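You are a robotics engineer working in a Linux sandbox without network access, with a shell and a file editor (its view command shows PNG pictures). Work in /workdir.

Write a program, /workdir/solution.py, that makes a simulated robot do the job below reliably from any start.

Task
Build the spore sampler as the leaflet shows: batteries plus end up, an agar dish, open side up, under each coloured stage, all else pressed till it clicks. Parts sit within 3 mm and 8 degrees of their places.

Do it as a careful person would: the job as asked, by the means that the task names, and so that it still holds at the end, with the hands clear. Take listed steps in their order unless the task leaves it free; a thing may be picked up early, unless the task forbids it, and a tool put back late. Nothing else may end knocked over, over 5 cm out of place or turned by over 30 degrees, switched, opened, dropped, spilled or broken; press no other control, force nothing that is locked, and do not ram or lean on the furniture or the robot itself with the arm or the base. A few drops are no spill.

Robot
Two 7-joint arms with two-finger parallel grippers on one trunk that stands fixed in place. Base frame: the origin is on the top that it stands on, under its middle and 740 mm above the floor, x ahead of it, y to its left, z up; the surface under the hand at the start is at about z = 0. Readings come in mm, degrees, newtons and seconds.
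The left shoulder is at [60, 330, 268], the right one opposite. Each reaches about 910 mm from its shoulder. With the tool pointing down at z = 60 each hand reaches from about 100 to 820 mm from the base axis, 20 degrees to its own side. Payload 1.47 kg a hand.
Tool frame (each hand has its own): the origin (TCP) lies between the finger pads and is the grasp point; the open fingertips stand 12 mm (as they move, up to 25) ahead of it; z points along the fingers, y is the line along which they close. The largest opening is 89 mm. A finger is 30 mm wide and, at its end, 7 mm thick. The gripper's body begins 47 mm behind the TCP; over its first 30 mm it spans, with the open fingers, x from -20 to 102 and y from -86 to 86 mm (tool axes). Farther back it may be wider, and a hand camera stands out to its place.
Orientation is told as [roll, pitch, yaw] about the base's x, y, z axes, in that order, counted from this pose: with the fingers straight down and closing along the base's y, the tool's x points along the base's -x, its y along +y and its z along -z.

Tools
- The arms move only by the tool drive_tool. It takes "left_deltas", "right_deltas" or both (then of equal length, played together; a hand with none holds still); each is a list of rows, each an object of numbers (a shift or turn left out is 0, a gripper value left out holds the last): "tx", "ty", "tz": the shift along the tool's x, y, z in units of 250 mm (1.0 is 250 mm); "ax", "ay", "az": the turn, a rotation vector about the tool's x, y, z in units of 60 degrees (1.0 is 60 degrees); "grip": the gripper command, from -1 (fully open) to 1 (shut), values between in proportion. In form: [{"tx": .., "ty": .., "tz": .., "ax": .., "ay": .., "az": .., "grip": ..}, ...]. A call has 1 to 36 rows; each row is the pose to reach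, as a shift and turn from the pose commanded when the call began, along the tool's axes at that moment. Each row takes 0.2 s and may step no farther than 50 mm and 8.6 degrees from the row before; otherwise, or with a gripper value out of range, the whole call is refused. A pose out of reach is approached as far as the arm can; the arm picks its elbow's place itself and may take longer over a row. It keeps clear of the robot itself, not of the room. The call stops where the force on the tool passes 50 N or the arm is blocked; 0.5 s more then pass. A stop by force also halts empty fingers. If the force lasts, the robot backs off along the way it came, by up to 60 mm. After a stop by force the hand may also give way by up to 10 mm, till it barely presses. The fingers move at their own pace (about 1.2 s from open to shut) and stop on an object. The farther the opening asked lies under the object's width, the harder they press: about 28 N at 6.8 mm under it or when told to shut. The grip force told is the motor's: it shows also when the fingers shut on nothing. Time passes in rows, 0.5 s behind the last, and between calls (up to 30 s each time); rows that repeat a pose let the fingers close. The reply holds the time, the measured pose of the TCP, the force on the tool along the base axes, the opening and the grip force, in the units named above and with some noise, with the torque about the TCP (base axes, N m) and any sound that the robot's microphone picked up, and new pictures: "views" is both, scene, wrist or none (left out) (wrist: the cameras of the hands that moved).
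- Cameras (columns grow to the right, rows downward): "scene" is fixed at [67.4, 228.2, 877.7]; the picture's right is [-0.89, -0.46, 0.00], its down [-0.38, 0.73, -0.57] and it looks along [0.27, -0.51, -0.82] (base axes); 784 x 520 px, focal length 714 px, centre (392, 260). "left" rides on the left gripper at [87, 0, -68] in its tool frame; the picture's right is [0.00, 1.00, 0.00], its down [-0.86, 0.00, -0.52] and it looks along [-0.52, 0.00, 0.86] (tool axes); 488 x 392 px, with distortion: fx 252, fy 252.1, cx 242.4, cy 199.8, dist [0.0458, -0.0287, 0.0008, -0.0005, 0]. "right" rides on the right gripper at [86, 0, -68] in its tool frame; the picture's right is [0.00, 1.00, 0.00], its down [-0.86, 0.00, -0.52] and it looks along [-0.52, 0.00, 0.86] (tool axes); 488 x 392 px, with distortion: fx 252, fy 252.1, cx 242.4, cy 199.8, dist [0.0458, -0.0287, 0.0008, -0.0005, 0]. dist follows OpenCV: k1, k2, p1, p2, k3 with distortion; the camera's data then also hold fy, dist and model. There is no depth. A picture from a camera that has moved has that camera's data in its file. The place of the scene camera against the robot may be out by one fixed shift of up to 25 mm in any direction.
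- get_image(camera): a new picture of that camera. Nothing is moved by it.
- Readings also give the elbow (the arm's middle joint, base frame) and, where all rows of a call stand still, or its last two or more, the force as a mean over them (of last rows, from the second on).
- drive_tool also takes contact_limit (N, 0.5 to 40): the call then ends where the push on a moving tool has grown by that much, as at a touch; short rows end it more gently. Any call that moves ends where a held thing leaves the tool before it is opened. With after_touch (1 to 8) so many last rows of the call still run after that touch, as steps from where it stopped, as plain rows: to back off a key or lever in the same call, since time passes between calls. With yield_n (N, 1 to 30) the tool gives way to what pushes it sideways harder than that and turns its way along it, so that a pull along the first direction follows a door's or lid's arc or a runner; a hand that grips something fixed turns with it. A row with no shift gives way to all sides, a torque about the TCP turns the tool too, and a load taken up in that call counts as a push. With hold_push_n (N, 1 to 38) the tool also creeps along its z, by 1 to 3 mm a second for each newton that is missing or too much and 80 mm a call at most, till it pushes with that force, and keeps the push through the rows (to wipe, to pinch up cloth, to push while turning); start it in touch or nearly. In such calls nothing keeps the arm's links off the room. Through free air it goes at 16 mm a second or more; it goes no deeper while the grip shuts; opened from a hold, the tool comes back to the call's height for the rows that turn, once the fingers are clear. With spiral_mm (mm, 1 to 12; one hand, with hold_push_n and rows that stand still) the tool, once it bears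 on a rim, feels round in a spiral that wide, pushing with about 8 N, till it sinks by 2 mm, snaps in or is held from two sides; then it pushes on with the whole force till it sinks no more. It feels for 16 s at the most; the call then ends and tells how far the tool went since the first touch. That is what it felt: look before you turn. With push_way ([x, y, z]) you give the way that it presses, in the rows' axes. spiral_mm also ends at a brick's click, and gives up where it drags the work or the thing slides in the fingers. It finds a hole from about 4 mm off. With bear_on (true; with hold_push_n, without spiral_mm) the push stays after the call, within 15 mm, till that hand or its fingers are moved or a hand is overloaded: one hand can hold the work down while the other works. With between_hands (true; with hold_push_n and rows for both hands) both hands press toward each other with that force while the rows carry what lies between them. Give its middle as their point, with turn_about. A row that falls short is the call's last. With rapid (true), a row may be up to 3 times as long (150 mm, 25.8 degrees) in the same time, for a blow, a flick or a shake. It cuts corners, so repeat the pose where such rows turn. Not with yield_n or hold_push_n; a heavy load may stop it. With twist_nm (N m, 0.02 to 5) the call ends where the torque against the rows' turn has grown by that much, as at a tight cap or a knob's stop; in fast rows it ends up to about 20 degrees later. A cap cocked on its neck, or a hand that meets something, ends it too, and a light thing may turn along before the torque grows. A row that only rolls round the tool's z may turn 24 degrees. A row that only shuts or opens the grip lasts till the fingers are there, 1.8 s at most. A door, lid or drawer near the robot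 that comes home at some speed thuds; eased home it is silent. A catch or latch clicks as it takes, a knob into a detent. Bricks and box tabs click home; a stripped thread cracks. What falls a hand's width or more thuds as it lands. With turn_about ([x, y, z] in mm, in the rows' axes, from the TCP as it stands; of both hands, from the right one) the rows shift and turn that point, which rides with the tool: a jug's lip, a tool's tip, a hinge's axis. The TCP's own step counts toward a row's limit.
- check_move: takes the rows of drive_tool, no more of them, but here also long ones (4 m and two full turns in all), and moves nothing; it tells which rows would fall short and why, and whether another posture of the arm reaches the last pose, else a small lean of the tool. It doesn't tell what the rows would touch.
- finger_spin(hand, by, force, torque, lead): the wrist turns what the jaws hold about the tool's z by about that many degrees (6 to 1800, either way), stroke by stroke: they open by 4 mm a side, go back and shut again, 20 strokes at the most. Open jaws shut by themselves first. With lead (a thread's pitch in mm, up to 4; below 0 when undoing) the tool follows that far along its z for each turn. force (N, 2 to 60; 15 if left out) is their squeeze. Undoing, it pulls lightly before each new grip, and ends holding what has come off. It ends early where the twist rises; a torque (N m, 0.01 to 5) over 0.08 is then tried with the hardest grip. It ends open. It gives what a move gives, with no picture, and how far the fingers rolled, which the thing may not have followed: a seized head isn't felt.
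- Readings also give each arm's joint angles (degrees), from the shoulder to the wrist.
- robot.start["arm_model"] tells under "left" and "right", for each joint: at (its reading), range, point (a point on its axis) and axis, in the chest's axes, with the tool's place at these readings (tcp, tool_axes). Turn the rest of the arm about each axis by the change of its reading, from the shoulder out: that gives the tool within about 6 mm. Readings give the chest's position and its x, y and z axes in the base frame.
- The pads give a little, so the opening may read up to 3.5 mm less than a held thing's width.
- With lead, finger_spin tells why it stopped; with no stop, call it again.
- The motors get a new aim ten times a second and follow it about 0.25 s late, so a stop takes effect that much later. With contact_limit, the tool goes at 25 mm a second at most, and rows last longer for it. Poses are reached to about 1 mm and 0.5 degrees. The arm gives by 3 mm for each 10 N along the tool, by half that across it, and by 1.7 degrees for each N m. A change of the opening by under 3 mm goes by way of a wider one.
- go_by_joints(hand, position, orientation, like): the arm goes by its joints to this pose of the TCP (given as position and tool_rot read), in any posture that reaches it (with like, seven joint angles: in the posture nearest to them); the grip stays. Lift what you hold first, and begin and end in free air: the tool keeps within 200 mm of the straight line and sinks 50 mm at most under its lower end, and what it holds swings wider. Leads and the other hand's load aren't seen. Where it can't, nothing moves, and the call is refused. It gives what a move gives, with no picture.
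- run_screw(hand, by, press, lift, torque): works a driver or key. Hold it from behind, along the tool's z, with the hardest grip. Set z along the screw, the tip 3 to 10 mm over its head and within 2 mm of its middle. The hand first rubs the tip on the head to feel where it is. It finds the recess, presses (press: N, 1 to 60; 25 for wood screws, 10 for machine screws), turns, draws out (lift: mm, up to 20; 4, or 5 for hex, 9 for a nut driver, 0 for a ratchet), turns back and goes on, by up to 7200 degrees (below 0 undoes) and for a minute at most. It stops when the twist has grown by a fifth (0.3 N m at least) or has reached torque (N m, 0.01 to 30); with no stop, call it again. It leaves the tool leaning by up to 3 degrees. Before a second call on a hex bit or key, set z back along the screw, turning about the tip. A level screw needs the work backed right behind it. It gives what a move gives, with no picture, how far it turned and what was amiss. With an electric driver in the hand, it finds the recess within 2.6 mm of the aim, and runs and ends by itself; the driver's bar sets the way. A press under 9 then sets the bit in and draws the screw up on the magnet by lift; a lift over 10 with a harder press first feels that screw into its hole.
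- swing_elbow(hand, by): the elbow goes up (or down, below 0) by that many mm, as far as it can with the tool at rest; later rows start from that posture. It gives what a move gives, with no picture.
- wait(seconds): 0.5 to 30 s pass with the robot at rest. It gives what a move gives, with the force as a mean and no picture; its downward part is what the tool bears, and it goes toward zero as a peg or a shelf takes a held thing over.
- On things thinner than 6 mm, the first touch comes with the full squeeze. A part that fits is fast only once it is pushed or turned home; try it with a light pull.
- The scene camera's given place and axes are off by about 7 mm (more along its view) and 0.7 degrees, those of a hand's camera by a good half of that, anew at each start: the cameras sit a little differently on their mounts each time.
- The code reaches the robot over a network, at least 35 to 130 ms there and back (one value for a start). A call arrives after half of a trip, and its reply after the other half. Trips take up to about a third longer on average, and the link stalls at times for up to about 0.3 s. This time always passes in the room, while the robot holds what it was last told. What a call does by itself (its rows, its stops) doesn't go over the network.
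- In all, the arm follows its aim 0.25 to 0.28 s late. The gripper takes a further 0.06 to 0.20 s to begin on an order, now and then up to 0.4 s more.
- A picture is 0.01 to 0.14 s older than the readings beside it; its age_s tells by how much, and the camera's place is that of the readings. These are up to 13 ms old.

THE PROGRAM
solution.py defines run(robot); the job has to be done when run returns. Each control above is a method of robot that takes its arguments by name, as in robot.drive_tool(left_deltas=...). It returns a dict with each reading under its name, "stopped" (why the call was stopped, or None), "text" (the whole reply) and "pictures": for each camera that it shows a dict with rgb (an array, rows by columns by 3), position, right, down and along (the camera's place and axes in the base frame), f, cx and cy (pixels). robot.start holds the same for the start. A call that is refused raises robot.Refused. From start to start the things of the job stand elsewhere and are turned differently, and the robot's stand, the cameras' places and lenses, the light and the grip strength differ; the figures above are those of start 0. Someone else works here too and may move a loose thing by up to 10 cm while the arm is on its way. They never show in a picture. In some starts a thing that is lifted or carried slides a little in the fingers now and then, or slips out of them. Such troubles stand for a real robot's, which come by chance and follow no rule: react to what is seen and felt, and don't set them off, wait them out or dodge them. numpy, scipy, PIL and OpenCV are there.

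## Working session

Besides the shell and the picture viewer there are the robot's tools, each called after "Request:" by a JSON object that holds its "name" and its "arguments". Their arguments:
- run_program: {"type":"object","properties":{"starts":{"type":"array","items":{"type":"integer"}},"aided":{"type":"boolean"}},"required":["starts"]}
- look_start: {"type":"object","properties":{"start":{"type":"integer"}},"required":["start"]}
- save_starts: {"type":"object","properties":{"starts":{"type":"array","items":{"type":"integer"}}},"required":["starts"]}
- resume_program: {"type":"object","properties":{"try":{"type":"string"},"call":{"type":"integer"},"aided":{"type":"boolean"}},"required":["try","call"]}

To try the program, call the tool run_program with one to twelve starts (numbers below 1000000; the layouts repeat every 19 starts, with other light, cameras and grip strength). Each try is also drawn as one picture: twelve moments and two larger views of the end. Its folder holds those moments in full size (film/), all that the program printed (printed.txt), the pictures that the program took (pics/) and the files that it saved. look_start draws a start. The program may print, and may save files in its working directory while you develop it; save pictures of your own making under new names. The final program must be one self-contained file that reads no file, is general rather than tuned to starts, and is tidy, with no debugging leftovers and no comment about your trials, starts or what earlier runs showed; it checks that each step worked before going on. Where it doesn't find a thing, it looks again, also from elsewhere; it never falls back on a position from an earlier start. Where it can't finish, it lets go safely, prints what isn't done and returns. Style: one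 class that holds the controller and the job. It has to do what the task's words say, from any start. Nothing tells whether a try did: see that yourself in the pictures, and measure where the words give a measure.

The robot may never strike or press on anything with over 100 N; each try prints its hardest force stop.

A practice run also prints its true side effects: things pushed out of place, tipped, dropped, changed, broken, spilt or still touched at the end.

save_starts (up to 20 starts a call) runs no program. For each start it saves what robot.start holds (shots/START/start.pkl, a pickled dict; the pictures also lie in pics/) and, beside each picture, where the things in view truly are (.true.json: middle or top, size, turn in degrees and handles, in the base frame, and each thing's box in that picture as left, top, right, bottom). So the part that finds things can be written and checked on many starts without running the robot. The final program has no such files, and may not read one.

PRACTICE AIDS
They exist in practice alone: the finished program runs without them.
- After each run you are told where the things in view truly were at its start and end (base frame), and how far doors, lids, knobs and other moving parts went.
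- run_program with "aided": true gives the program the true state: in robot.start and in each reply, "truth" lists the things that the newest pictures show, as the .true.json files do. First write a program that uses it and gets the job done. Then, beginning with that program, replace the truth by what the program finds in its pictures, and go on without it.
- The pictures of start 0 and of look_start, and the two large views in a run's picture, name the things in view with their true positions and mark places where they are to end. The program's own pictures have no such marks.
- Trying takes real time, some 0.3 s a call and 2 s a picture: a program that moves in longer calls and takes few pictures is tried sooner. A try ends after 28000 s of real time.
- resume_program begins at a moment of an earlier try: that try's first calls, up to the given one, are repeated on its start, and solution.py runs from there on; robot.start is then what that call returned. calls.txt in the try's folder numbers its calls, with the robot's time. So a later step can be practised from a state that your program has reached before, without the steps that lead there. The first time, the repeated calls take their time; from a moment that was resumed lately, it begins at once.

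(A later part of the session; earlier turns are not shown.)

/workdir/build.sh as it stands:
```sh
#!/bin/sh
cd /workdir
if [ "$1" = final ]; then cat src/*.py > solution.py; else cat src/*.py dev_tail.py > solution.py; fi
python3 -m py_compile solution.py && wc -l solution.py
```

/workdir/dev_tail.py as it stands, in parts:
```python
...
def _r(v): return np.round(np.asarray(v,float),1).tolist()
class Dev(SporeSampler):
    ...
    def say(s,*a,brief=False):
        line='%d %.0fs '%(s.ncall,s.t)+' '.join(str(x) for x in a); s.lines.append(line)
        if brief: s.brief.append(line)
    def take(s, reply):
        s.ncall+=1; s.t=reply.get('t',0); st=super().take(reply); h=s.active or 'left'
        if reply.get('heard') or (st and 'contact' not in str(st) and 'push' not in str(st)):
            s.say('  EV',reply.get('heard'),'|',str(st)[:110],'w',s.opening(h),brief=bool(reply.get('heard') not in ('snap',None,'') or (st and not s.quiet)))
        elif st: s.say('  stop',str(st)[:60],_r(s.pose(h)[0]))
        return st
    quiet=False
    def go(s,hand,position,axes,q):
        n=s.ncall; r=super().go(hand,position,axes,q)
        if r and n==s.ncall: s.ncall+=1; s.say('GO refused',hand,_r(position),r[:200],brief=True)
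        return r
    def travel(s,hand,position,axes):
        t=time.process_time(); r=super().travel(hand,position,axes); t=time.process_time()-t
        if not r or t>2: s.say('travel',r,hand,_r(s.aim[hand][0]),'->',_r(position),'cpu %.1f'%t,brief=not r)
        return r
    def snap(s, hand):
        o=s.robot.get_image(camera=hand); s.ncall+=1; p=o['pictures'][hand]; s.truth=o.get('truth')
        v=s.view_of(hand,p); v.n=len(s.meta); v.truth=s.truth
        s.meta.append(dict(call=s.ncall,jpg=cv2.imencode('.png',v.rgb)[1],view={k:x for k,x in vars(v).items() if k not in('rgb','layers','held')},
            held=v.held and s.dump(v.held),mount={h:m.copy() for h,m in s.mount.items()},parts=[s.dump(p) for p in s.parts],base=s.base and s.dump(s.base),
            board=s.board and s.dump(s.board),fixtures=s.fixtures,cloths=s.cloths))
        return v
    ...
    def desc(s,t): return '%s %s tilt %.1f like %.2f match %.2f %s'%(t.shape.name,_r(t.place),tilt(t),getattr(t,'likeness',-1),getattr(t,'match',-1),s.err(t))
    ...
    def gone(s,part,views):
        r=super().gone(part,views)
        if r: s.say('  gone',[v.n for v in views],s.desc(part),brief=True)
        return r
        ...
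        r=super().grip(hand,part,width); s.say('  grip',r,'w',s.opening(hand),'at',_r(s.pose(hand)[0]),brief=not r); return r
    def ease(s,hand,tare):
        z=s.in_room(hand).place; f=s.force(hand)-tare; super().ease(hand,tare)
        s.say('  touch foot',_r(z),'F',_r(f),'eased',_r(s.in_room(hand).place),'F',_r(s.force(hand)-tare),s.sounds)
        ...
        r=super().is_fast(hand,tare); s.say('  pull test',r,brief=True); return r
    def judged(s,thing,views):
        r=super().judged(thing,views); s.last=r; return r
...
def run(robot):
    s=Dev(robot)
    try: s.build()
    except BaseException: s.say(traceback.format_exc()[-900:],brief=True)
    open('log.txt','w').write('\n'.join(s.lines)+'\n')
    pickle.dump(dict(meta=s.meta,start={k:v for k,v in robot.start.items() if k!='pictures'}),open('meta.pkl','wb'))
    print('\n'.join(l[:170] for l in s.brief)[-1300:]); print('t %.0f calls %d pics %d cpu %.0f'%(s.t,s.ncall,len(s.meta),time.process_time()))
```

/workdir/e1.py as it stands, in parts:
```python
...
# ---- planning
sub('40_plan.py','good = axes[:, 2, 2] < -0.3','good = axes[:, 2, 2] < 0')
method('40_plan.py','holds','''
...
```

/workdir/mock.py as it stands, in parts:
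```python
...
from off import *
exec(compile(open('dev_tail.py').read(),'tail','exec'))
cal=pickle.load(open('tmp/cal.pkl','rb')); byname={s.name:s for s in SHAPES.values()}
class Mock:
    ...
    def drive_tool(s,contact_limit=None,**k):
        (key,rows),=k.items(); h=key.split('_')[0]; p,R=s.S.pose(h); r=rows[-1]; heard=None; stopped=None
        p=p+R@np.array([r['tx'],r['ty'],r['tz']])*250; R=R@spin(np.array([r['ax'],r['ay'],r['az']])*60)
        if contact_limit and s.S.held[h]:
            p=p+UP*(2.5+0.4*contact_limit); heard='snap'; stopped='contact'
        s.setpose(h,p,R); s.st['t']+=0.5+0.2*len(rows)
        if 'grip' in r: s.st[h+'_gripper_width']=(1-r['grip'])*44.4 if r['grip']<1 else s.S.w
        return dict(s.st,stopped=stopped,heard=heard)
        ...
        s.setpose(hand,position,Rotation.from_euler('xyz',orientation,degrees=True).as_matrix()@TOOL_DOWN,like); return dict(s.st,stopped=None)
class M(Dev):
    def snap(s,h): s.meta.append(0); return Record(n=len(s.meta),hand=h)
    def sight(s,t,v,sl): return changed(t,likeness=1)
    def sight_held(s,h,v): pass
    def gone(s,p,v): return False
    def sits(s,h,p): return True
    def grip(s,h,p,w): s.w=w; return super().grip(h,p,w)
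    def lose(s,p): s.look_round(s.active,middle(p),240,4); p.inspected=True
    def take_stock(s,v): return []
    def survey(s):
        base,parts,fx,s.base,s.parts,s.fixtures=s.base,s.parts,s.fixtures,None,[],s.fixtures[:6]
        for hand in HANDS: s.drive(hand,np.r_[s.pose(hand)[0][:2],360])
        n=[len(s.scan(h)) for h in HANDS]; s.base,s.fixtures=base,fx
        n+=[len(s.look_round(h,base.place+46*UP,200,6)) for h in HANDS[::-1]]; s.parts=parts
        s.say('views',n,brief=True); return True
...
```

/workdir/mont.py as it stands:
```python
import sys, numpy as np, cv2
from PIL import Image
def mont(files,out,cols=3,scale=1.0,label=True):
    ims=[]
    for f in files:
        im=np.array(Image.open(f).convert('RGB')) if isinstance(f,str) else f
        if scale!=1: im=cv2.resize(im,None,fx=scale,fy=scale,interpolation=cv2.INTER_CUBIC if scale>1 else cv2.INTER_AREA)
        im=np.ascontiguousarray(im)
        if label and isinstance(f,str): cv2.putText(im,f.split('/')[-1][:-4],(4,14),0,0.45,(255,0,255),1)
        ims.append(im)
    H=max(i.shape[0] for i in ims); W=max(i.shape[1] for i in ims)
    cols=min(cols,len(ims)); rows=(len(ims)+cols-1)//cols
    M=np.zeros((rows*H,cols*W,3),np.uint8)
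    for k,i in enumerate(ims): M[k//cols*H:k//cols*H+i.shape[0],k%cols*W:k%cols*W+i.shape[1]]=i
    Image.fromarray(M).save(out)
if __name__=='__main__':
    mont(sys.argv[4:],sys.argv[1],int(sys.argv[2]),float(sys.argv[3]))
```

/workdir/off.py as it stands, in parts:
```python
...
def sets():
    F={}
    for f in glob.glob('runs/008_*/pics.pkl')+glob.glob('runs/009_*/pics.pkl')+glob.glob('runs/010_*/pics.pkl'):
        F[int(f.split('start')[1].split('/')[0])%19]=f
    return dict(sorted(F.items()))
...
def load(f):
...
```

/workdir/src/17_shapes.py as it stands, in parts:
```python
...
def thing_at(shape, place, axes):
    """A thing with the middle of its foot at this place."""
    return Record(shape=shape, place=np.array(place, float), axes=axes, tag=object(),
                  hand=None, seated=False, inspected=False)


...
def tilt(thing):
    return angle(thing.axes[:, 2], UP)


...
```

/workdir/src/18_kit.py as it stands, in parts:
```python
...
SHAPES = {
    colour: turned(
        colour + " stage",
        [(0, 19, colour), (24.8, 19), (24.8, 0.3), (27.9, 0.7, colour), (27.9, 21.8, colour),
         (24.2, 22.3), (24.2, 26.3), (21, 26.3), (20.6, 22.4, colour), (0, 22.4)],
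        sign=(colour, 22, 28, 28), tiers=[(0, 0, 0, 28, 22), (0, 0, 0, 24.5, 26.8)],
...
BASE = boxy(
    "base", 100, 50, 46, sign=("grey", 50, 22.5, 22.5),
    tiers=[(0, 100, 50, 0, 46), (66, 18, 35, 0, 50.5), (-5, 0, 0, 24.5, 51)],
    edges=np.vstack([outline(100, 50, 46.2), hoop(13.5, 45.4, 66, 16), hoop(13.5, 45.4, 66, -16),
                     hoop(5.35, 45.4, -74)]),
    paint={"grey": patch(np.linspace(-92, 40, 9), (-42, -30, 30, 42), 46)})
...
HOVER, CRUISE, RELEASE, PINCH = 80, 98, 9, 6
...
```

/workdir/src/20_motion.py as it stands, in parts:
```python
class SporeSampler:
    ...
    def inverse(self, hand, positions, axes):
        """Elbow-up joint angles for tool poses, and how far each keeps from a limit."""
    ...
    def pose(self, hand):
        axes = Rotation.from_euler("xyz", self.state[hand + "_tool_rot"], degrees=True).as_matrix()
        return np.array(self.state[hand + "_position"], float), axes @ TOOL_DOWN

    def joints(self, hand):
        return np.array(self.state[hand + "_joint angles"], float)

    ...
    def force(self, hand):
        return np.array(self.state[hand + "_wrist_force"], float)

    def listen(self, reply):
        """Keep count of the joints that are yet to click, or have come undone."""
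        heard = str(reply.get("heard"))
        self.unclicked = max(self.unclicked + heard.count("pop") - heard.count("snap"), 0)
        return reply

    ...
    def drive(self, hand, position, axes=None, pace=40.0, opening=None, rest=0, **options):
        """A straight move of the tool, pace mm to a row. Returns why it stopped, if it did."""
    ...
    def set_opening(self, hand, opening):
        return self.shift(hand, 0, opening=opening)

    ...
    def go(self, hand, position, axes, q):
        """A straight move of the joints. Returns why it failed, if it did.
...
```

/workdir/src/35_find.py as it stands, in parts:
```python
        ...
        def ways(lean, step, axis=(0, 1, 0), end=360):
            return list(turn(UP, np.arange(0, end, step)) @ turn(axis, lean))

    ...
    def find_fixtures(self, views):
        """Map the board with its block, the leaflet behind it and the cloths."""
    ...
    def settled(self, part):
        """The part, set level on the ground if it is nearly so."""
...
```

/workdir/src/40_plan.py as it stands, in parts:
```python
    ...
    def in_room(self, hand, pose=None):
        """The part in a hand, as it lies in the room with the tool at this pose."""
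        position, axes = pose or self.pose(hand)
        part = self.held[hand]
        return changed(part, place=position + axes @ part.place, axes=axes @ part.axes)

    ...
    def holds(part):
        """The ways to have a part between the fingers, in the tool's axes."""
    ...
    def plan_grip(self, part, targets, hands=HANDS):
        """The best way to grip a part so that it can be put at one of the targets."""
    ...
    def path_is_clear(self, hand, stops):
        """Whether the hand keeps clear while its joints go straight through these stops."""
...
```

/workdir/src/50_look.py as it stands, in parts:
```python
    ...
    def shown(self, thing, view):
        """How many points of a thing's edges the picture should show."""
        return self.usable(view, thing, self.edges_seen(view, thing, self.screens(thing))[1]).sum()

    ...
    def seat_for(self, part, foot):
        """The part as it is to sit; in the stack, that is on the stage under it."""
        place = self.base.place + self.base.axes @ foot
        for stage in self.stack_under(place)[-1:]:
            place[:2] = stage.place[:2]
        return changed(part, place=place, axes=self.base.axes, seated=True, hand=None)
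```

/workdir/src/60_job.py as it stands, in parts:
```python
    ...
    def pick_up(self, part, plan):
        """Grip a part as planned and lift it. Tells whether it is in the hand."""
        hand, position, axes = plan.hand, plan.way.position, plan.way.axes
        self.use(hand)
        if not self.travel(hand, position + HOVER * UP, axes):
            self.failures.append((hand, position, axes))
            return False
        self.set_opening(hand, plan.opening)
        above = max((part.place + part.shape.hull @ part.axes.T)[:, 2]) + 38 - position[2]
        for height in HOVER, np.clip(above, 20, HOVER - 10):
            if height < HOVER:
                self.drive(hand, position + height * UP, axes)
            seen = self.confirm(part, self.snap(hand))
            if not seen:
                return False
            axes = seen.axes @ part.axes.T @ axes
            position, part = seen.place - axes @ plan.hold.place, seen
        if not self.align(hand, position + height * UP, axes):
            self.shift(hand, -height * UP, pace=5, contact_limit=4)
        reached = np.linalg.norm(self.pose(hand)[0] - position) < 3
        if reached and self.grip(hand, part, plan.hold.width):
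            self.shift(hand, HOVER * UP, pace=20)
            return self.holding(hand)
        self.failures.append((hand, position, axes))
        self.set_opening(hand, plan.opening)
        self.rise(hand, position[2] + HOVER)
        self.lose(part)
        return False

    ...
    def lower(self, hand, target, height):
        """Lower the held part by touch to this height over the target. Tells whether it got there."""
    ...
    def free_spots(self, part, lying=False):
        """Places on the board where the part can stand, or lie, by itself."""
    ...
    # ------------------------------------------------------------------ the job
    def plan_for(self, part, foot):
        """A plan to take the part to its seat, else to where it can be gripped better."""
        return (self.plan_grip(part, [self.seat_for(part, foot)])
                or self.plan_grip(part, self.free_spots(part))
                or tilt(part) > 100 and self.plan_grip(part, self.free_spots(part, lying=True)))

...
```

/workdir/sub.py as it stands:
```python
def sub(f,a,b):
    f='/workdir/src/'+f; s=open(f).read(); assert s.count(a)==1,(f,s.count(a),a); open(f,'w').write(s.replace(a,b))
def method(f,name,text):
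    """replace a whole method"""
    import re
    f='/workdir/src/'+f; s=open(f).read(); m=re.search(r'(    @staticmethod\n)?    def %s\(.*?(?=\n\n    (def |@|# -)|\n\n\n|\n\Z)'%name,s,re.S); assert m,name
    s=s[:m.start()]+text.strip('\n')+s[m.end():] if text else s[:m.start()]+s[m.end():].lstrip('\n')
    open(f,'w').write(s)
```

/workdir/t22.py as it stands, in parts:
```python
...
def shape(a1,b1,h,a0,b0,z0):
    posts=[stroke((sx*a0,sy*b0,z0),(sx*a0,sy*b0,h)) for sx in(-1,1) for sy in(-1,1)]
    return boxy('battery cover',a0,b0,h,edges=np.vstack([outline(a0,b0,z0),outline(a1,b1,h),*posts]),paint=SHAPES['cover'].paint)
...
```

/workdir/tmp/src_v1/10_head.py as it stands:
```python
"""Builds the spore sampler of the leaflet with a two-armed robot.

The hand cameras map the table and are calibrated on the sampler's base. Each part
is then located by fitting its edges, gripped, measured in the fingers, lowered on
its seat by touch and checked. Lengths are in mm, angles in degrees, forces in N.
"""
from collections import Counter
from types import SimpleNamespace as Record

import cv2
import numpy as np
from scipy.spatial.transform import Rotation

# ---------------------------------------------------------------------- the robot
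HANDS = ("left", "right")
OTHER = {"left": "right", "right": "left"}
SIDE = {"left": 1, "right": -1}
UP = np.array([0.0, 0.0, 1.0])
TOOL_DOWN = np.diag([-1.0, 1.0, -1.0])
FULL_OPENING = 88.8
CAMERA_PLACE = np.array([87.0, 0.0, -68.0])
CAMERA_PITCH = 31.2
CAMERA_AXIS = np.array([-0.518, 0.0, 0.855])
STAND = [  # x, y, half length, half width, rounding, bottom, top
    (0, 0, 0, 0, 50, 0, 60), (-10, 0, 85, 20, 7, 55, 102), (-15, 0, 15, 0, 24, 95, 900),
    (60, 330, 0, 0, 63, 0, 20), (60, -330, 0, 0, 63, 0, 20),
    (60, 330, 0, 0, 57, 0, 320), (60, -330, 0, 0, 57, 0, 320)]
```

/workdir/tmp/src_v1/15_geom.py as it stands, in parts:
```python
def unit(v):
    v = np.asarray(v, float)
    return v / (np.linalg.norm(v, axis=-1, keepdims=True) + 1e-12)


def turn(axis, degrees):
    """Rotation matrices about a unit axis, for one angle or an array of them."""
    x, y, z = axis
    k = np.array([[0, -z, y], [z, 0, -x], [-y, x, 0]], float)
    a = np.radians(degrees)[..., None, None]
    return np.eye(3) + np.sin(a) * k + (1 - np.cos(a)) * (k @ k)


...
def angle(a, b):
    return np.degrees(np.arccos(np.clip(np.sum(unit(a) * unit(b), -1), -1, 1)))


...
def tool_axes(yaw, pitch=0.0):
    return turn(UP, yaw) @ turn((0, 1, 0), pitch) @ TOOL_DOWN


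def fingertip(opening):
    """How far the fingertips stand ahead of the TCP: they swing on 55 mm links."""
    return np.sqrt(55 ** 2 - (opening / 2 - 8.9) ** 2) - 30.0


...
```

```bash
cd /workdir; python3 - <<'EOF'
s=open('dev_tail.py').read()
a=s.index('    def ease(s,hand,tare):'); b=s.index('    def judged(s,thing,views):')
s=s[:a]+'''    def lower(s,hand,target,height):
        a=s.in_room(hand).place; s.quiet=True; r=super().lower(hand,target,height); s.quiet=False
        s.say('  lower',target.shape.name,r,'from',_r(a-target.place),'to',_r(s.in_room(hand).place-target.place),'F',_r(s.force(hand)),'un',s.unclicked,brief=not r); return r
    def press_home(s,hand,part):
        n=s.ncall; s.quiet=True; s.trace=[]; r=super().press_home(hand,part); s.quiet=False; tr=s.trace; s.trace=None
        z0=part.place[2]+part.shape.top+fingertip(PINCH)
        s.say('  home',part.shape.name,r,'calls',s.ncall-n,' '.join('%.1f/%.0f%s'%(z-z0,f,h or '') for z,f,h in tr[4:]),brief=not r or 'snap' not in str(tr) or 'pop' in str(tr)); return r
    def follow_base(s,views):
        r=super().follow_base(views); s.say('follow base',r,s.desc(s.last),brief=True); return r
    trace=None
'''+s[b:]
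s=s.replace("h=s.active or 'left'\n","""h=s.active or 'left'
        if s.trace is not None: s.trace.append((s.pose(h)[0][2],s.force(h)[2],reply.get('heard')))
        if s.t>s.limit: s.limit=1e9; raise TimeoutError('dev abort')
""")
s=s.replace("    quiet=False\n    def go","    quiet=False; limit=1150\n    def go")
s=s.replace("o=s.robot.get_image(camera=hand); s.ncall+=1;","o=s.listen(s.robot.get_image(camera=hand)); s.ncall+=1; o.get('heard') and s.say('  EV pic',o['heard'],brief=True);")
s=s.replace("s.say(traceback.format_exc()[-900:],brief=True)","s.say(traceback.format_exc()[-500:] if 'dev abort' not in traceback.format_exc() else 'ABORT',brief=True)")
s=s.replace("l[:170] for l in s.brief)[-1300:]","l[:130] for l in s.brief[1:] if 'force on the tool changed' not in l)[:700]")
open('dev_tail.py','w').write(s)
s=open('mock.py').read()
s=s.replace("""        if contact_limit and s.S.held[h]:
            p=p+UP*(2.5+0.4*contact_limit); heard='snap'; stopped='contact'
""","""        if contact_limit==3 and not s.S.held[h]: heard='snap'
""").replace("    def gone(s,p,v): return False\n","    def gone(s,p,v): return False\n    def shown(s,p,v): return 99\n")
s=s.replace("class M(Dev):\n","class M(Dev):\n    limit=3000\n")
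open('mock.py','w').write(s)
EOF
(python3 mock.py 0 1 2 3 4 5 6 7 8 > tmp/o1.txt 2>&1 &  python3 mock.py 9 10 11 12 13 14 15 16 17 18 > tmp/o2.txt 2>&1; wait); cat tmp/o1.txt tmp/o2.txt | grep -v "views\|force on" | cut -c1-150 | uniq -f2 | head -90
```

```text
L 0 The spore sampler is built.
t 631 calls 352 pics 93 cpu 33
L 1 The spore sampler is built.
209 445s travel False left [210.4, -320.5, 149.5] -> [199.8, -357.7, 209.8] cpu 0.3
t 642 calls 355 pics 99 cpu 27
L 2 The spore sampler is built.
t 603 calls 351 pics 94 cpu 21
L 3 The spore sampler is built.
t 671 calls 367 pics 102 cpu 20
L 4 The spore sampler is built.
52 187s plan battery [190.0, -297.5, 11.8] tilt 89 None cpu 4.2
t 634 calls 370 pics 97 cpu 30
L 5 Not fitted: battery, battery cover, agar dish, purple stage, agar dish, blue stage, agar dish, green stage, agar dish, yellow stage, agar dish, re
49 179s plan battery [546.8, -298.4, 12.1] tilt 90 None cpu 4.7
49 179s plan battery [546.8, -298.4, 12.1] tilt 90 None cpu 5.1
50 180s plan battery [546.8, -298.4, 12.1] tilt 90 None cpu 4.9
50 180s plan battery [546.8, -298.4, 12.1] tilt 90 None cpu 4.8
51 181s plan battery [546.8, -298.4, 12.1] tilt 90 None cpu 5.1
51 181s plan battery [546.8, -298.4, 12.1] tilt 90 None cpu 5.0
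52 182s plan battery [546.8, -298.4, 12.1] tilt 90 None cpu 5.3
52 182s plan battery [546.8, -298.4, 12.1] tilt 90 None cpu 5.1
53 183s plan battery [546.8, -298.4, 12.1] tilt 90 None cpu 4.1
53 183s plan battery [546.8, -298.4, 12.1] tilt 90 None cpu 4.6
54 184s plan battery [546.8, -298.4, 12.1] tilt 90 None cpu 4.8
54 184s plan battery [546.8, -298.4, 12.1] tilt 90 None cpu 5.0
55 185s plan battery [546.8, -298.4, 12.1] tilt 90 None cpu 4.3
55 185s plan battery [546.8, -298.4, 12.1] tilt 90 None cpu 4.8
56 186s plan battery [546.8, -298.4, 12.1] tilt 90 None cpu 4.6
56 186s plan battery [546.8, -298.4, 12.1] tilt 90 None cpu 5.4
57 187s plan battery [546.8, -298.4, 12.1] tilt 90 None cpu 4.9
57 187s plan battery [546.8, -298.4, 12.1] tilt 90 None cpu 5.0
58 188s plan battery [546.8, -298.4, 12.1] tilt 90 None cpu 4.5
58 188s plan battery [546.8, -298.4, 12.1] tilt 90 None cpu 4.8
59 189s plan battery [546.8, -298.4, 12.1] tilt 90 None cpu 5.0
59 189s plan battery [546.8, -298.4, 12.1] tilt 90 None cpu 5.4
60 190s FAILED battery
60 190s travel False left [548.2, -295.4, 152.3] -> [220.0, 740.0, 380.0] cpu 0.5
t 191 calls 61 pics 42 cpu 126
L 6 Not fitted: flow meter.
334 591s travel False left [304.1, -297.4, 164.0] -> [393.0, -56.0, 197.0] cpu 0.3
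507 825s FAILED meter
t 833 calls 511 pics 142 cpu 31
L 7 The spore sampler is built.
t 637 calls 361 pics 94 cpu 23
L 8 The spore sampler is built.
t 622 calls 356 pics 93 cpu 32
L 9 The spore sampler is built.
t 598 calls 347 pics 94 cpu 20
L 10 The spore sampler is built.
t 632 calls 351 pics 94 cpu 29
L 11 The spore sampler is built.
t 707 calls 373 pics 106 cpu 27
L 12 Not fitted: battery, battery cover, agar dish, purple stage, agar dish, blue stage, agar dish, green stage, agar dish, yellow stage, agar dish, r
47 172s travel False left [408.2, -344.6, 145.9] -> [220.0, 740.0, 380.0] cpu 0.4
54 182s travel False right [229.3, -489.0, 156.9] -> [378.6, -346.0, 168.9] cpu 0.2
54 182s travel False right [229.3, -489.0, 156.9] -> [378.4, -346.8, 168.9] cpu 0.2
54 182s travel False right [229.3, -489.0, 156.9] -> [378.4, -345.2, 168.9] cpu 0.2
54 182s travel False right [229.3, -489.0, 156.9] -> [375.5, -346.4, 168.9] cpu 0.2
69 204s travel False right [240.6, -431.8, 156.1] -> [375.5, -345.6, 168.9] cpu 0.2
227 437s FAILED battery
227 437s travel False left [408.2, -344.6, 145.9] -> [220.0, 740.0, 380.0] cpu 0.4
t 441 calls 228 pics 77 cpu 70
L 13 Not fitted: battery, battery, battery cover, agar dish, purple stage, agar dish, blue stage, agar dish, green stage, agar dish, yellow stage, aga
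39 173s plan battery [175.1, 51.1, 12.9] tilt 91 None cpu 3.3
39 173s plan battery [175.1, 51.1, 12.9] tilt 91 None cpu 4.4
43 194s plan battery [175.1, 51.1, 12.9] tilt 91 None cpu 3.4
43 194s plan battery [175.1, 51.1, 12.9] tilt 91 None cpu 4.7
47 215s plan battery [175.1, 51.1, 12.9] tilt 91 None cpu 3.5
47 215s plan battery [175.1, 51.1, 12.9] tilt 91 None cpu 4.7
51 237s plan battery [175.1, 51.1, 12.9] tilt 91 None cpu 3.3
51 237s plan battery [175.1, 51.1, 12.9] tilt 91 None cpu 4.1
55 258s plan battery [175.1, 51.1, 12.9] tilt 91 None cpu 3.4
55 258s plan battery [175.1, 51.1, 12.9] tilt 91 None cpu 4.5
59 280s plan battery [175.1, 51.1, 12.9] tilt 91 None cpu 3.3
59 280s plan battery [175.1, 51.1, 12.9] tilt 91 None cpu 4.8
63 301s plan battery [175.1, 51.1, 12.9] tilt 91 None cpu 3.4
63 301s plan battery [175.1, 51.1, 12.9] tilt 91 None cpu 4.7
67 323s plan battery [175.1, 51.1, 12.9] tilt 91 None cpu 3.4
67 323s plan battery [175.1, 51.1, 12.9] tilt 91 None cpu 4.5
71 344s plan battery [175.1, 51.1, 12.9] tilt 91 None cpu 3.2
71 344s plan battery [175.1, 51.1, 12.9] tilt 91 None cpu 4.7
75 365s plan battery [175.1, 51.1, 12.9] tilt 91 None cpu 3.3
75 365s plan battery [175.1, 51.1, 12.9] tilt 91 None cpu 4.6
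79 387s plan battery [175.1, 51.1, 12.9] tilt 91 None cpu 3.3
79 387s plan battery [175.1, 51.1, 12.9] tilt 91 None cpu 4.6
83 408s FAILED battery
t 416 calls 86 pics 74 cpu 93
L 14 The spore sampler is built.
64 206s travel False left [208.0, -349.3, 154.5] -> [197.0, -386.4, 214.8] cpu 0.4
t 651 calls 361 pics 99 cpu 27
```

```bash
cd /workdir; cat tmp/o2.txt | grep -A3 "^L 1[5-8]" | grep -v "views" | cut -c1-150; cat > t26.py <<'EOF'
from off import *
cal=pickle.load(open('tmp/cal.pkl','rb')); byname={s.name:s for s in SHAPES.values()}
def scene(L,d='tmp'):
    S,V,T=load(sets()[L]); t=[t for t in T if 'base' in t['name']][0]; S.mount=cal[L]
    S.base=thing_at(BASE,np.r_[t['centre'][:2],t['foot_top_z'][0]],turn(UP,t['yaw'])); S.find_fixtures(V)
    for n,p,a in pickle.load(open(d+'/parts%d.pkl'%L,'rb')): S.parts.append(S.settled(thing_at(byname[n],p,a)))
    S.active='left'; return S,V,T
if __name__=='__main__':
  for L in (4,5,13):
    for d in ('tmp/src_v1','tmp'):
        S,V,T=scene(L,d); p=[p for p in S.parts if tilt(p)>60][0]; print(L,d,p.place,p.axes[:,2])
    for hold in S.holds(p):
        r=[]
        for h in HANDS:
            w=S.ways(h,hold,p,(hold.width,hold.width+7)); 
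            if w: r.append((h,'%.1f'%w[0].cost,'pitch %.0f'%angle(w[0].axes[:,2],-UP),'seat',len(S.ways(h,hold,S.seat_for(p,(66,16,12)),(26,35))),'free',[len(S.ways(h,hold,t,(26,35))) for t in S.free_spots(p)]))
        if r: print('  lean %.0f'%angle(hold.axes[:,2],-UP),hold.place,r)
EOF
python3 t26.py
```

```text
L 15 The spore sampler is built.
t 625 calls 349 pics 98 cpu 23
L 16    !! drive beyond reach right [ 391.2 -351.3  360. ] [-1.3]
The spore sampler is built.
66 221s travel False left [141.8, -87.1, 153.6] -> [117.6, -57.1, 112.6] cpu 0.2
--
L 17 The spore sampler is built.
70 220s travel False left [211.3, -336.1, 155.1] -> [200.6, -373.3, 215.4] cpu 0.3
109 274s travel False right [220.0, -740.0, 380.0] -> [563.0, 132.3, 105.6] cpu 0.3
--
L 18 The spore sampler is built.
t 643 calls 364 pics 94 cpu 23
4 tmp/src_v1 [ 190.   -297.52   11.85] [-0.01 -1.    0.01]
4 tmp [ 189.98 -297.53   11.82] [-0.01 -1.    0.01]
  lean 45 [16.49  0.   40.33] [('right', '8.6', 'pitch 44', 'seat', 0, 'free', [4, 4, 4, 3, 4])]
  lean 45 [-14.49   0.    42.33] [('right', '9.4', 'pitch 44', 'seat', 0, 'free', [8, 4, 4, 5, 12])]
  lean 45 [14.49  0.   42.33] [('right', '8.6', 'pitch 44', 'seat', 0, 'free', [4, 4, 4, 2, 4])]
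  lean 88 [-27.13   0.    21.45] [('left', '2.4', 'pitch 1', 'seat', 0, 'free', [0, 0, 0, 0, 0])]
  lean 88 [27.13  0.   21.45] [('left', '3.7', 'pitch 15', 'seat', 0, 'free', [0, 0, 0, 0, 0])]
5 tmp/src_v1 [ 546.76 -298.44   12.13] [ 0.99 -0.15  0.  ]
5 tmp [ 546.76 -298.44   12.13] [ 0.99 -0.15  0.  ]
  lean 88 [-27.13   0.    21.45] [('right', '2.7', 'pitch 15', 'seat', 0, 'free', [0, 0, 0, 0, 0, 0])]
13 tmp/src_v1 [140.09  52.32  12.29] [ 1.   -0.05 -0.01]
13 tmp [175.09  51.08  12.93] [-1.    0.02 -0.02]
  lean 88 [-27.13   0.    21.45] [('left', '4.5', 'pitch 3', 'seat', 0, 'free', [0, 0, 0, 0, 0, 0]), ('right', '2.1', 'pitch 15', 'seat', 0, 'free', [0, 0, 0, 0, 0, 0])]
  lean 88 [27.13  0.   21.45] [('left', '2.3', 'pitch 15', 'seat', 0, 'free', [0, 0, 0, 0, 0, 0]), ('right', '2.4', 'pitch 3', 'seat', 0, 'free', [0, 0, 0, 0, 0, 0])]
```

```bash
cd /workdir; cat > t27.py <<'EOF'
from t26 import *
def setp(S,h,p,a,w=60):
    S.state=dict(S.state); S.state[h+'_position']=p; S.state[h+'_tool_rot']=Rotation.from_matrix(a@TOOL_DOWN).as_euler('xyz',degrees=True); S.state[h+'_joint angles']=S.inverse(h,p,a)[0][0]; S.aim[h]=(np.array(p,float),a); S.state[h+'_gripper_width']=w
S,V,T=scene(12); print(S.base.place,S.board.place,S.fixtures[-2])
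for z in range(140,460,40): print(z,[S.inverse('left',(408,-344,z),tool_axes(y,p))[1][0].round() for y,p in ((180,0),(90,0),(90,30),(-90,30),(0,30))])
S,V,T=scene(5); print(S.base.place,S.board.place,S.fixtures[-2])
EOF
python3 t27.py; grep -n "travel\|plan" tmp/mock6.txt | tail -22 | cut -c1-150; sed -n 1,60p tmp/mock12.txt | grep "plan\|travel" | head -5
```

```text
[ 393. -280.    9.] [ 359.04 -280.85   -0.  ] [ 614.36 -274.41   90.    210.      2.      0.    268.      0.      0.59]
140 [np.float64(-99.0), np.float64(-99.0), np.float64(32.0), np.float64(-99.0), np.float64(-99.0)]
180 [np.float64(-99.0), np.float64(-99.0), np.float64(37.0), np.float64(-99.0), np.float64(-99.0)]
220 [np.float64(-99.0), np.float64(-99.0), np.float64(41.0), np.float64(-99.0), np.float64(-99.0)]
260 [np.float64(-99.0), np.float64(-99.0), np.float64(39.0), np.float64(-99.0), np.float64(-99.0)]
300 [np.float64(-99.0), np.float64(-99.0), np.float64(33.0), np.float64(-99.0), np.float64(-99.0)]
340 [np.float64(-99.0), np.float64(-99.0), np.float64(22.0), np.float64(-99.0), np.float64(-99.0)]
380 [np.float64(-99.0), np.float64(-99.0), np.float64(-99.0), np.float64(-99.0), np.float64(-99.0)]
420 [np.float64(-99.0), np.float64(-99.0), np.float64(-99.0), np.float64(-99.0), np.float64(-99.0)]
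[394. -87.   9.] [357.72 -30.32  -0.  ] [617.92 -29.4   90.   210.     2.     0.   268.    -0.     0.59]
37:164 346s plan agar dish [123.9, -79.3, 0.0] tilt 0 left cost 6.7 lean 0 w 39 open 51 seat True cpu 0.6
41:181 368s plan green stage [487.9, 28.1, 9.0] tilt 0 left cost 3.0 lean 0 w 56 open 68 seat True cpu 0.4
47:202 394s plan agar dish [418.0, -412.4, 9.0] tilt 0 right cost 8.8 lean 0 w 39 open 51 seat True cpu 1.6
51:219 422s plan yellow stage [197.8, 117.1, 9.0] tilt 0 right cost 2.9 lean 0 w 56 open 68 seat True cpu 0.2
57:240 449s plan agar dish [296.4, -405.4, 9.0] tilt 0 right cost 9.9 lean 0 w 39 open 51 seat True cpu 1.4
61:255 471s plan red stage [366.7, 26.0, 9.0] tilt 0 right cost 3.0 lean 0 w 56 open 68 seat True cpu 0.2
67:280 512s plan inlet cone [168.8, -209.5, 4.8] tilt 11 left cost 4.0 lean 0 w 20 open 32 seat True cpu 0.5
73:306 555s plan dust cap [381.9, 93.9, 9.0] tilt 0 left cost 4.5 lean 0 w 27 open 39 seat True cpu 0.6
79:327 583s plan flow meter [304.1, -297.4, 9.0] tilt 0 left cost 2.3 lean 0 w 19 open 31 seat True cpu 0.2
81:334 591s travel False left [304.1, -297.4, 164.0] -> [393.0, -56.0, 197.0] cpu 0.3
82:334 591s travel False left [304.1, -297.4, 164.0] -> [393.0, -56.0, 197.0] cpu 0.3
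84:342 604s plan flow meter [299.8, -310.3, 7.8] tilt 0 left cost 2.3 lean 0 w 19 open 31 seat True cpu 0.2
87:357 624s plan flow meter [299.8, -310.3, 7.8] tilt 0 left cost 2.3 lean 0 w 19 open 31 seat True cpu 0.2
90:372 644s plan flow meter [299.8, -310.3, 7.8] tilt 0 left cost 2.3 lean 0 w 19 open 31 seat True cpu 0.2
93:387 664s plan flow meter [299.8, -310.3, 7.8] tilt 0 left cost 2.3 lean 0 w 19 open 31 seat True cpu 0.2
96:402 684s plan flow meter [299.8, -310.3, 7.8] tilt 0 left cost 2.3 lean 0 w 19 open 31 seat True cpu 0.2
99:417 704s plan flow meter [299.8, -310.3, 7.8] tilt 0 left cost 2.3 lean 0 w 19 open 31 seat True cpu 0.3
102:432 724s plan flow meter [299.8, -310.3, 7.8] tilt 0 left cost 2.3 lean 0 w 19 open 31 seat True cpu 0.2
105:447 744s plan flow meter [299.8, -310.3, 7.8] tilt 0 left cost 2.3 lean 0 w 19 open 31 seat True cpu 0.2
108:462 764s plan flow meter [299.8, -310.3, 7.8] tilt 0 left cost 2.3 lean 0 w 19 open 31 seat True cpu 0.2
111:477 784s plan flow meter [299.8, -310.3, 7.8] tilt 0 left cost 2.3 lean 0 w 19 open 31 seat True cpu 0.2
114:492 805s plan flow meter [299.8, -310.3, 7.8] tilt 0 left cost 2.3 lean 0 w 19 open 31 seat True cpu 0.2
32 147s plan battery [193.2, -335.1, 9.0] tilt 0 left cost 13.2 lean 15 w 26 open 38 seat True cpu 4.4
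47 172s plan battery [228.2, -487.9, 9.0] tilt 0 right cost 16.0 lean 15 w 26 open 38 seat True cpu 5.6
47 172s travel False left [408.2, -344.6, 145.9] -> [220.0, 740.0, 380.0] cpu 0.4
54 182s travel False right [229.3, -489.0, 156.9] -> [378.6, -346.0, 168.9] cpu 0.2
54 182s travel False right [229.3, -489.0, 156.9] -> [378.4, -346.8, 168.9] cpu 0.2
```

```bash
cd /workdir; cat > e4.py <<'EOF'
from sub import *
method('40_plan.py','travel','''
    def exit_from(self, hand, pose, level, inward):
        """Stops that lead from a pose up to a level: straight up, or up and toward the shoulder."""
        point, axes = pose
        high = np.r_[point[:2], max(point[2], level)]
        if not inward:
            return [(high, axes)]
        out = (point - self.arms[hand].shoulder) * (1, 1, 0)
        return [(np.minimum(high, point + 30 * UP), axes), (high - out + 400 * unit(out), axes)]

    def travel(self, hand, position, axes):
        """Bring the tool to a pose in free air: up, across and down. Tells whether it got there."""
        start = self.aim[hand]
        for leave, arrive, level in product((False, True), (False, True), range(100, 440, 40)):
            stops = (self.exit_from(hand, start, level, leave)
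                     + self.exit_from(hand, (position, axes), level, arrive)[::-1])
            q, limits = self.inverse(hand, *zip(*stops))
            if level <= start[0][2]:
                q[0], limits[0] = self.joints(hand), 9
            if limits.min() > 1 and self.path_is_clear(hand, q):
                break
        else:
            return False
        if level > start[0][2] and self.drive(hand, stops[0][0]):
            return False
        if any(self.go(hand, *stop, angles) for stop, angles in zip(stops[1:], q[1:])):
            return False
        return level <= position[2] or not self.drive(hand, position)
''')
sub('10_head.py','from types','from itertools import product\nfrom types')
method('60_job.py','plan_for','''
    def plan_for(self, part, foot, ahead=True):
        """A plan to take the part to its seat, else to where it can be gripped better."""
        plan = self.plan_grip(part, [self.seat_for(part, foot)]) or self.plan_grip(part, self.free_spots(part))
        for spot in self.free_spots(part, lying=True) if ahead and not plan and tilt(part) > 45 else ():
            plan = self.plan_grip(part, [spot])
            if plan and self.plan_for(spot, foot, ahead=False):
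                break
        return plan
''')
sub('60_job.py','''        if not self.travel(hand, position + HOVER * UP, axes):
            self.failures.append((hand, position, axes))
            return False
        self.set_opening(hand, plan.opening)
''','''        self.set_opening(hand, plan.opening)
        if not self.travel(hand, position + HOVER * UP, axes):
            self.failures.append((hand, position, axes))
            return False
''')
EOF
python3 e4.py; (python3 mock.py 0 1 4 5 6 > tmp/o1.txt 2>&1 &  python3 mock.py 12 13 14 16 17 > tmp/o2.txt 2>&1; wait); cat tmp/o1.txt tmp/o2.txt | grep -v "views\|force on" | cut -c1-150 | uniq -f2 | head -60; grep -h "plan battery" tmp/mock{4,5,13}.txt | cut -c1-150;  grep -h "plan battery cover" tmp/mock0.txt
```

```text
L 0 The spore sampler is built.
t 630 calls 350 pics 93 cpu 33
L 1 The spore sampler is built.
209 444s travel False left [210.4, -320.5, 149.5] -> [199.8, -357.7, 209.8] cpu 0.9
t 641 calls 354 pics 99 cpu 27
L 4 The spore sampler is built.
52 187s plan battery [190.0, -297.5, 11.8] tilt 89 None cpu 4.2
t 634 calls 370 pics 97 cpu 31
L 5 The spore sampler is built.
49 179s plan battery [546.8, -298.4, 12.1] tilt 90 None cpu 4.8
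49 179s plan battery [546.8, -298.4, 12.1] tilt 90 None cpu 4.7
49 179s plan battery [477.5, -300.4, 21.9] tilt 90 None cpu 4.6
75 238s plan battery [477.5, -300.4, 21.9] tilt 90 None cpu 4.7
t 763 calls 410 pics 116 cpu 61
L 6 The spore sampler is built.
t 629 calls 354 pics 98 cpu 24
L 12 The spore sampler is built.
t 625 calls 348 pics 93 cpu 29
L 13 The spore sampler is built.
39 173s plan battery [175.1, 51.1, 12.9] tilt 91 None cpu 3.0
39 173s plan battery [175.1, 51.1, 12.9] tilt 91 None cpu 4.4
39 173s plan battery [267.7, -200.4, 21.9] tilt 90 None cpu 4.2
62 232s plan battery [267.7, -200.4, 21.9] tilt 90 None cpu 4.0
t 762 calls 412 pics 114 cpu 57
L 14 The spore sampler is built.
64 206s travel False left [208.0, -349.3, 154.5] -> [197.0, -386.4, 214.8] cpu 0.8
t 649 calls 359 pics 99 cpu 27
L 16    !! drive beyond reach right [ 391.2 -351.3  360. ] [-1.3]
The spore sampler is built.
67 222s travel False left [141.8, -87.1, 153.6] -> [117.6, -57.1, 112.6] cpu 0.5
t 639 calls 351 pics 96 cpu 27
L 17 The spore sampler is built.
70 220s travel False left [211.3, -336.1, 155.1] -> [200.6, -373.3, 215.4] cpu 0.8
t 628 calls 358 pics 91 cpu 29
35 152s plan battery [217.3, -194.6, 9.0] tilt 0 left cost 10.8 lean 0 w 26 open 38 seat True cpu 2.5
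52 187s plan battery [190.0, -297.5, 11.8] tilt 89 None cpu 4.2
52 187s plan battery [190.0, -297.5, 11.8] tilt 89 right cost 24.7 lean 45 w 26 open 38 seat False cpu 4.7
73 227s plan battery [238.4, -221.0, 8.2] tilt 0 left cost 12.8 lean 0 w 26 open 38 seat True cpu 3.8
92 262s plan battery cover [449.3, -245.7, 9.0] tilt 0 left cost 5.2 lean 0 w 43 open 55 seat True cpu 0.6
33 149s plan battery [313.0, -251.1, 9.0] tilt 0 left cost 11.1 lean 0 w 26 open 38 seat True cpu 2.9
49 179s plan battery [546.8, -298.4, 12.1] tilt 90 None cpu 4.8
49 179s plan battery [546.8, -298.4, 12.1] tilt 90 None cpu 4.7
49 179s plan battery [546.8, -298.4, 12.1] tilt 90 right cost 18.1 lean 88 w 26 open 38 seat False cpu 4.8
49 179s plan battery [477.5, -300.4, 21.9] tilt 90 None cpu 4.6
49 179s plan battery [477.5, -300.4, 21.9] tilt 90 right cost 23.0 lean 45 w 26 open 38 seat False cpu 5.4
75 238s plan battery [477.5, -300.4, 21.9] tilt 90 None cpu 4.7
75 238s plan battery [477.5, -300.4, 21.9] tilt 90 right cost 21.0 lean 45 w 26 open 38 seat False cpu 5.2
94 271s plan battery [477.5, -300.4, 8.2] tilt 0 right cost 10.8 lean 0 w 26 open 38 seat True cpu 2.5
114 312s plan battery cover [164.8, -32.0, 7.1] tilt 7 right cost 8.8 lean 15 w 43 open 55 seat True cpu 1.5
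39 173s plan battery [175.1, 51.1, 12.9] tilt 91 None cpu 3.0
39 173s plan battery [175.1, 51.1, 12.9] tilt 91 None cpu 4.4
39 173s plan battery [175.1, 51.1, 12.9] tilt 91 left cost 17.0 lean 88 w 26 open 38 seat False cpu 3.4
39 173s plan battery [267.7, -200.4, 21.9] tilt 90 None cpu 4.2
39 173s plan battery [267.7, -200.4, 21.9] tilt 90 left cost 19.0 lean 45 w 26 open 38 seat False cpu 6.0
62 232s plan battery [267.7, -200.4, 21.9] tilt 90 None cpu 4.0
62 232s plan battery [267.7, -200.4, 21.9] tilt 90 left cost 18.9 lean 45 w 26 open 38 seat False cpu 5.6
80 261s plan battery [267.7, -200.4, 8.2] tilt 0 left cost 10.8 lean 0 w 26 open 38 seat True cpu 2.6
96 287s plan battery [312.7, -481.9, 0.0] tilt 0 right cost 14.5 lean 15 w 26 open 38 seat True cpu 4.2
116 320s plan battery cover [228.2, -384.1, 9.0] tilt 0 left cost 10.2 lean 15 w 43 open 55 seat True cpu 2.1
69 224s plan battery cover [172.7, -387.7, 6.4] tilt 8 left cost 13.4 lean 30 w 43 open 55 seat True cpu 3.8
```

```bash
cd /workdir; ./build.sh
```

```text
1518 solution.py
```

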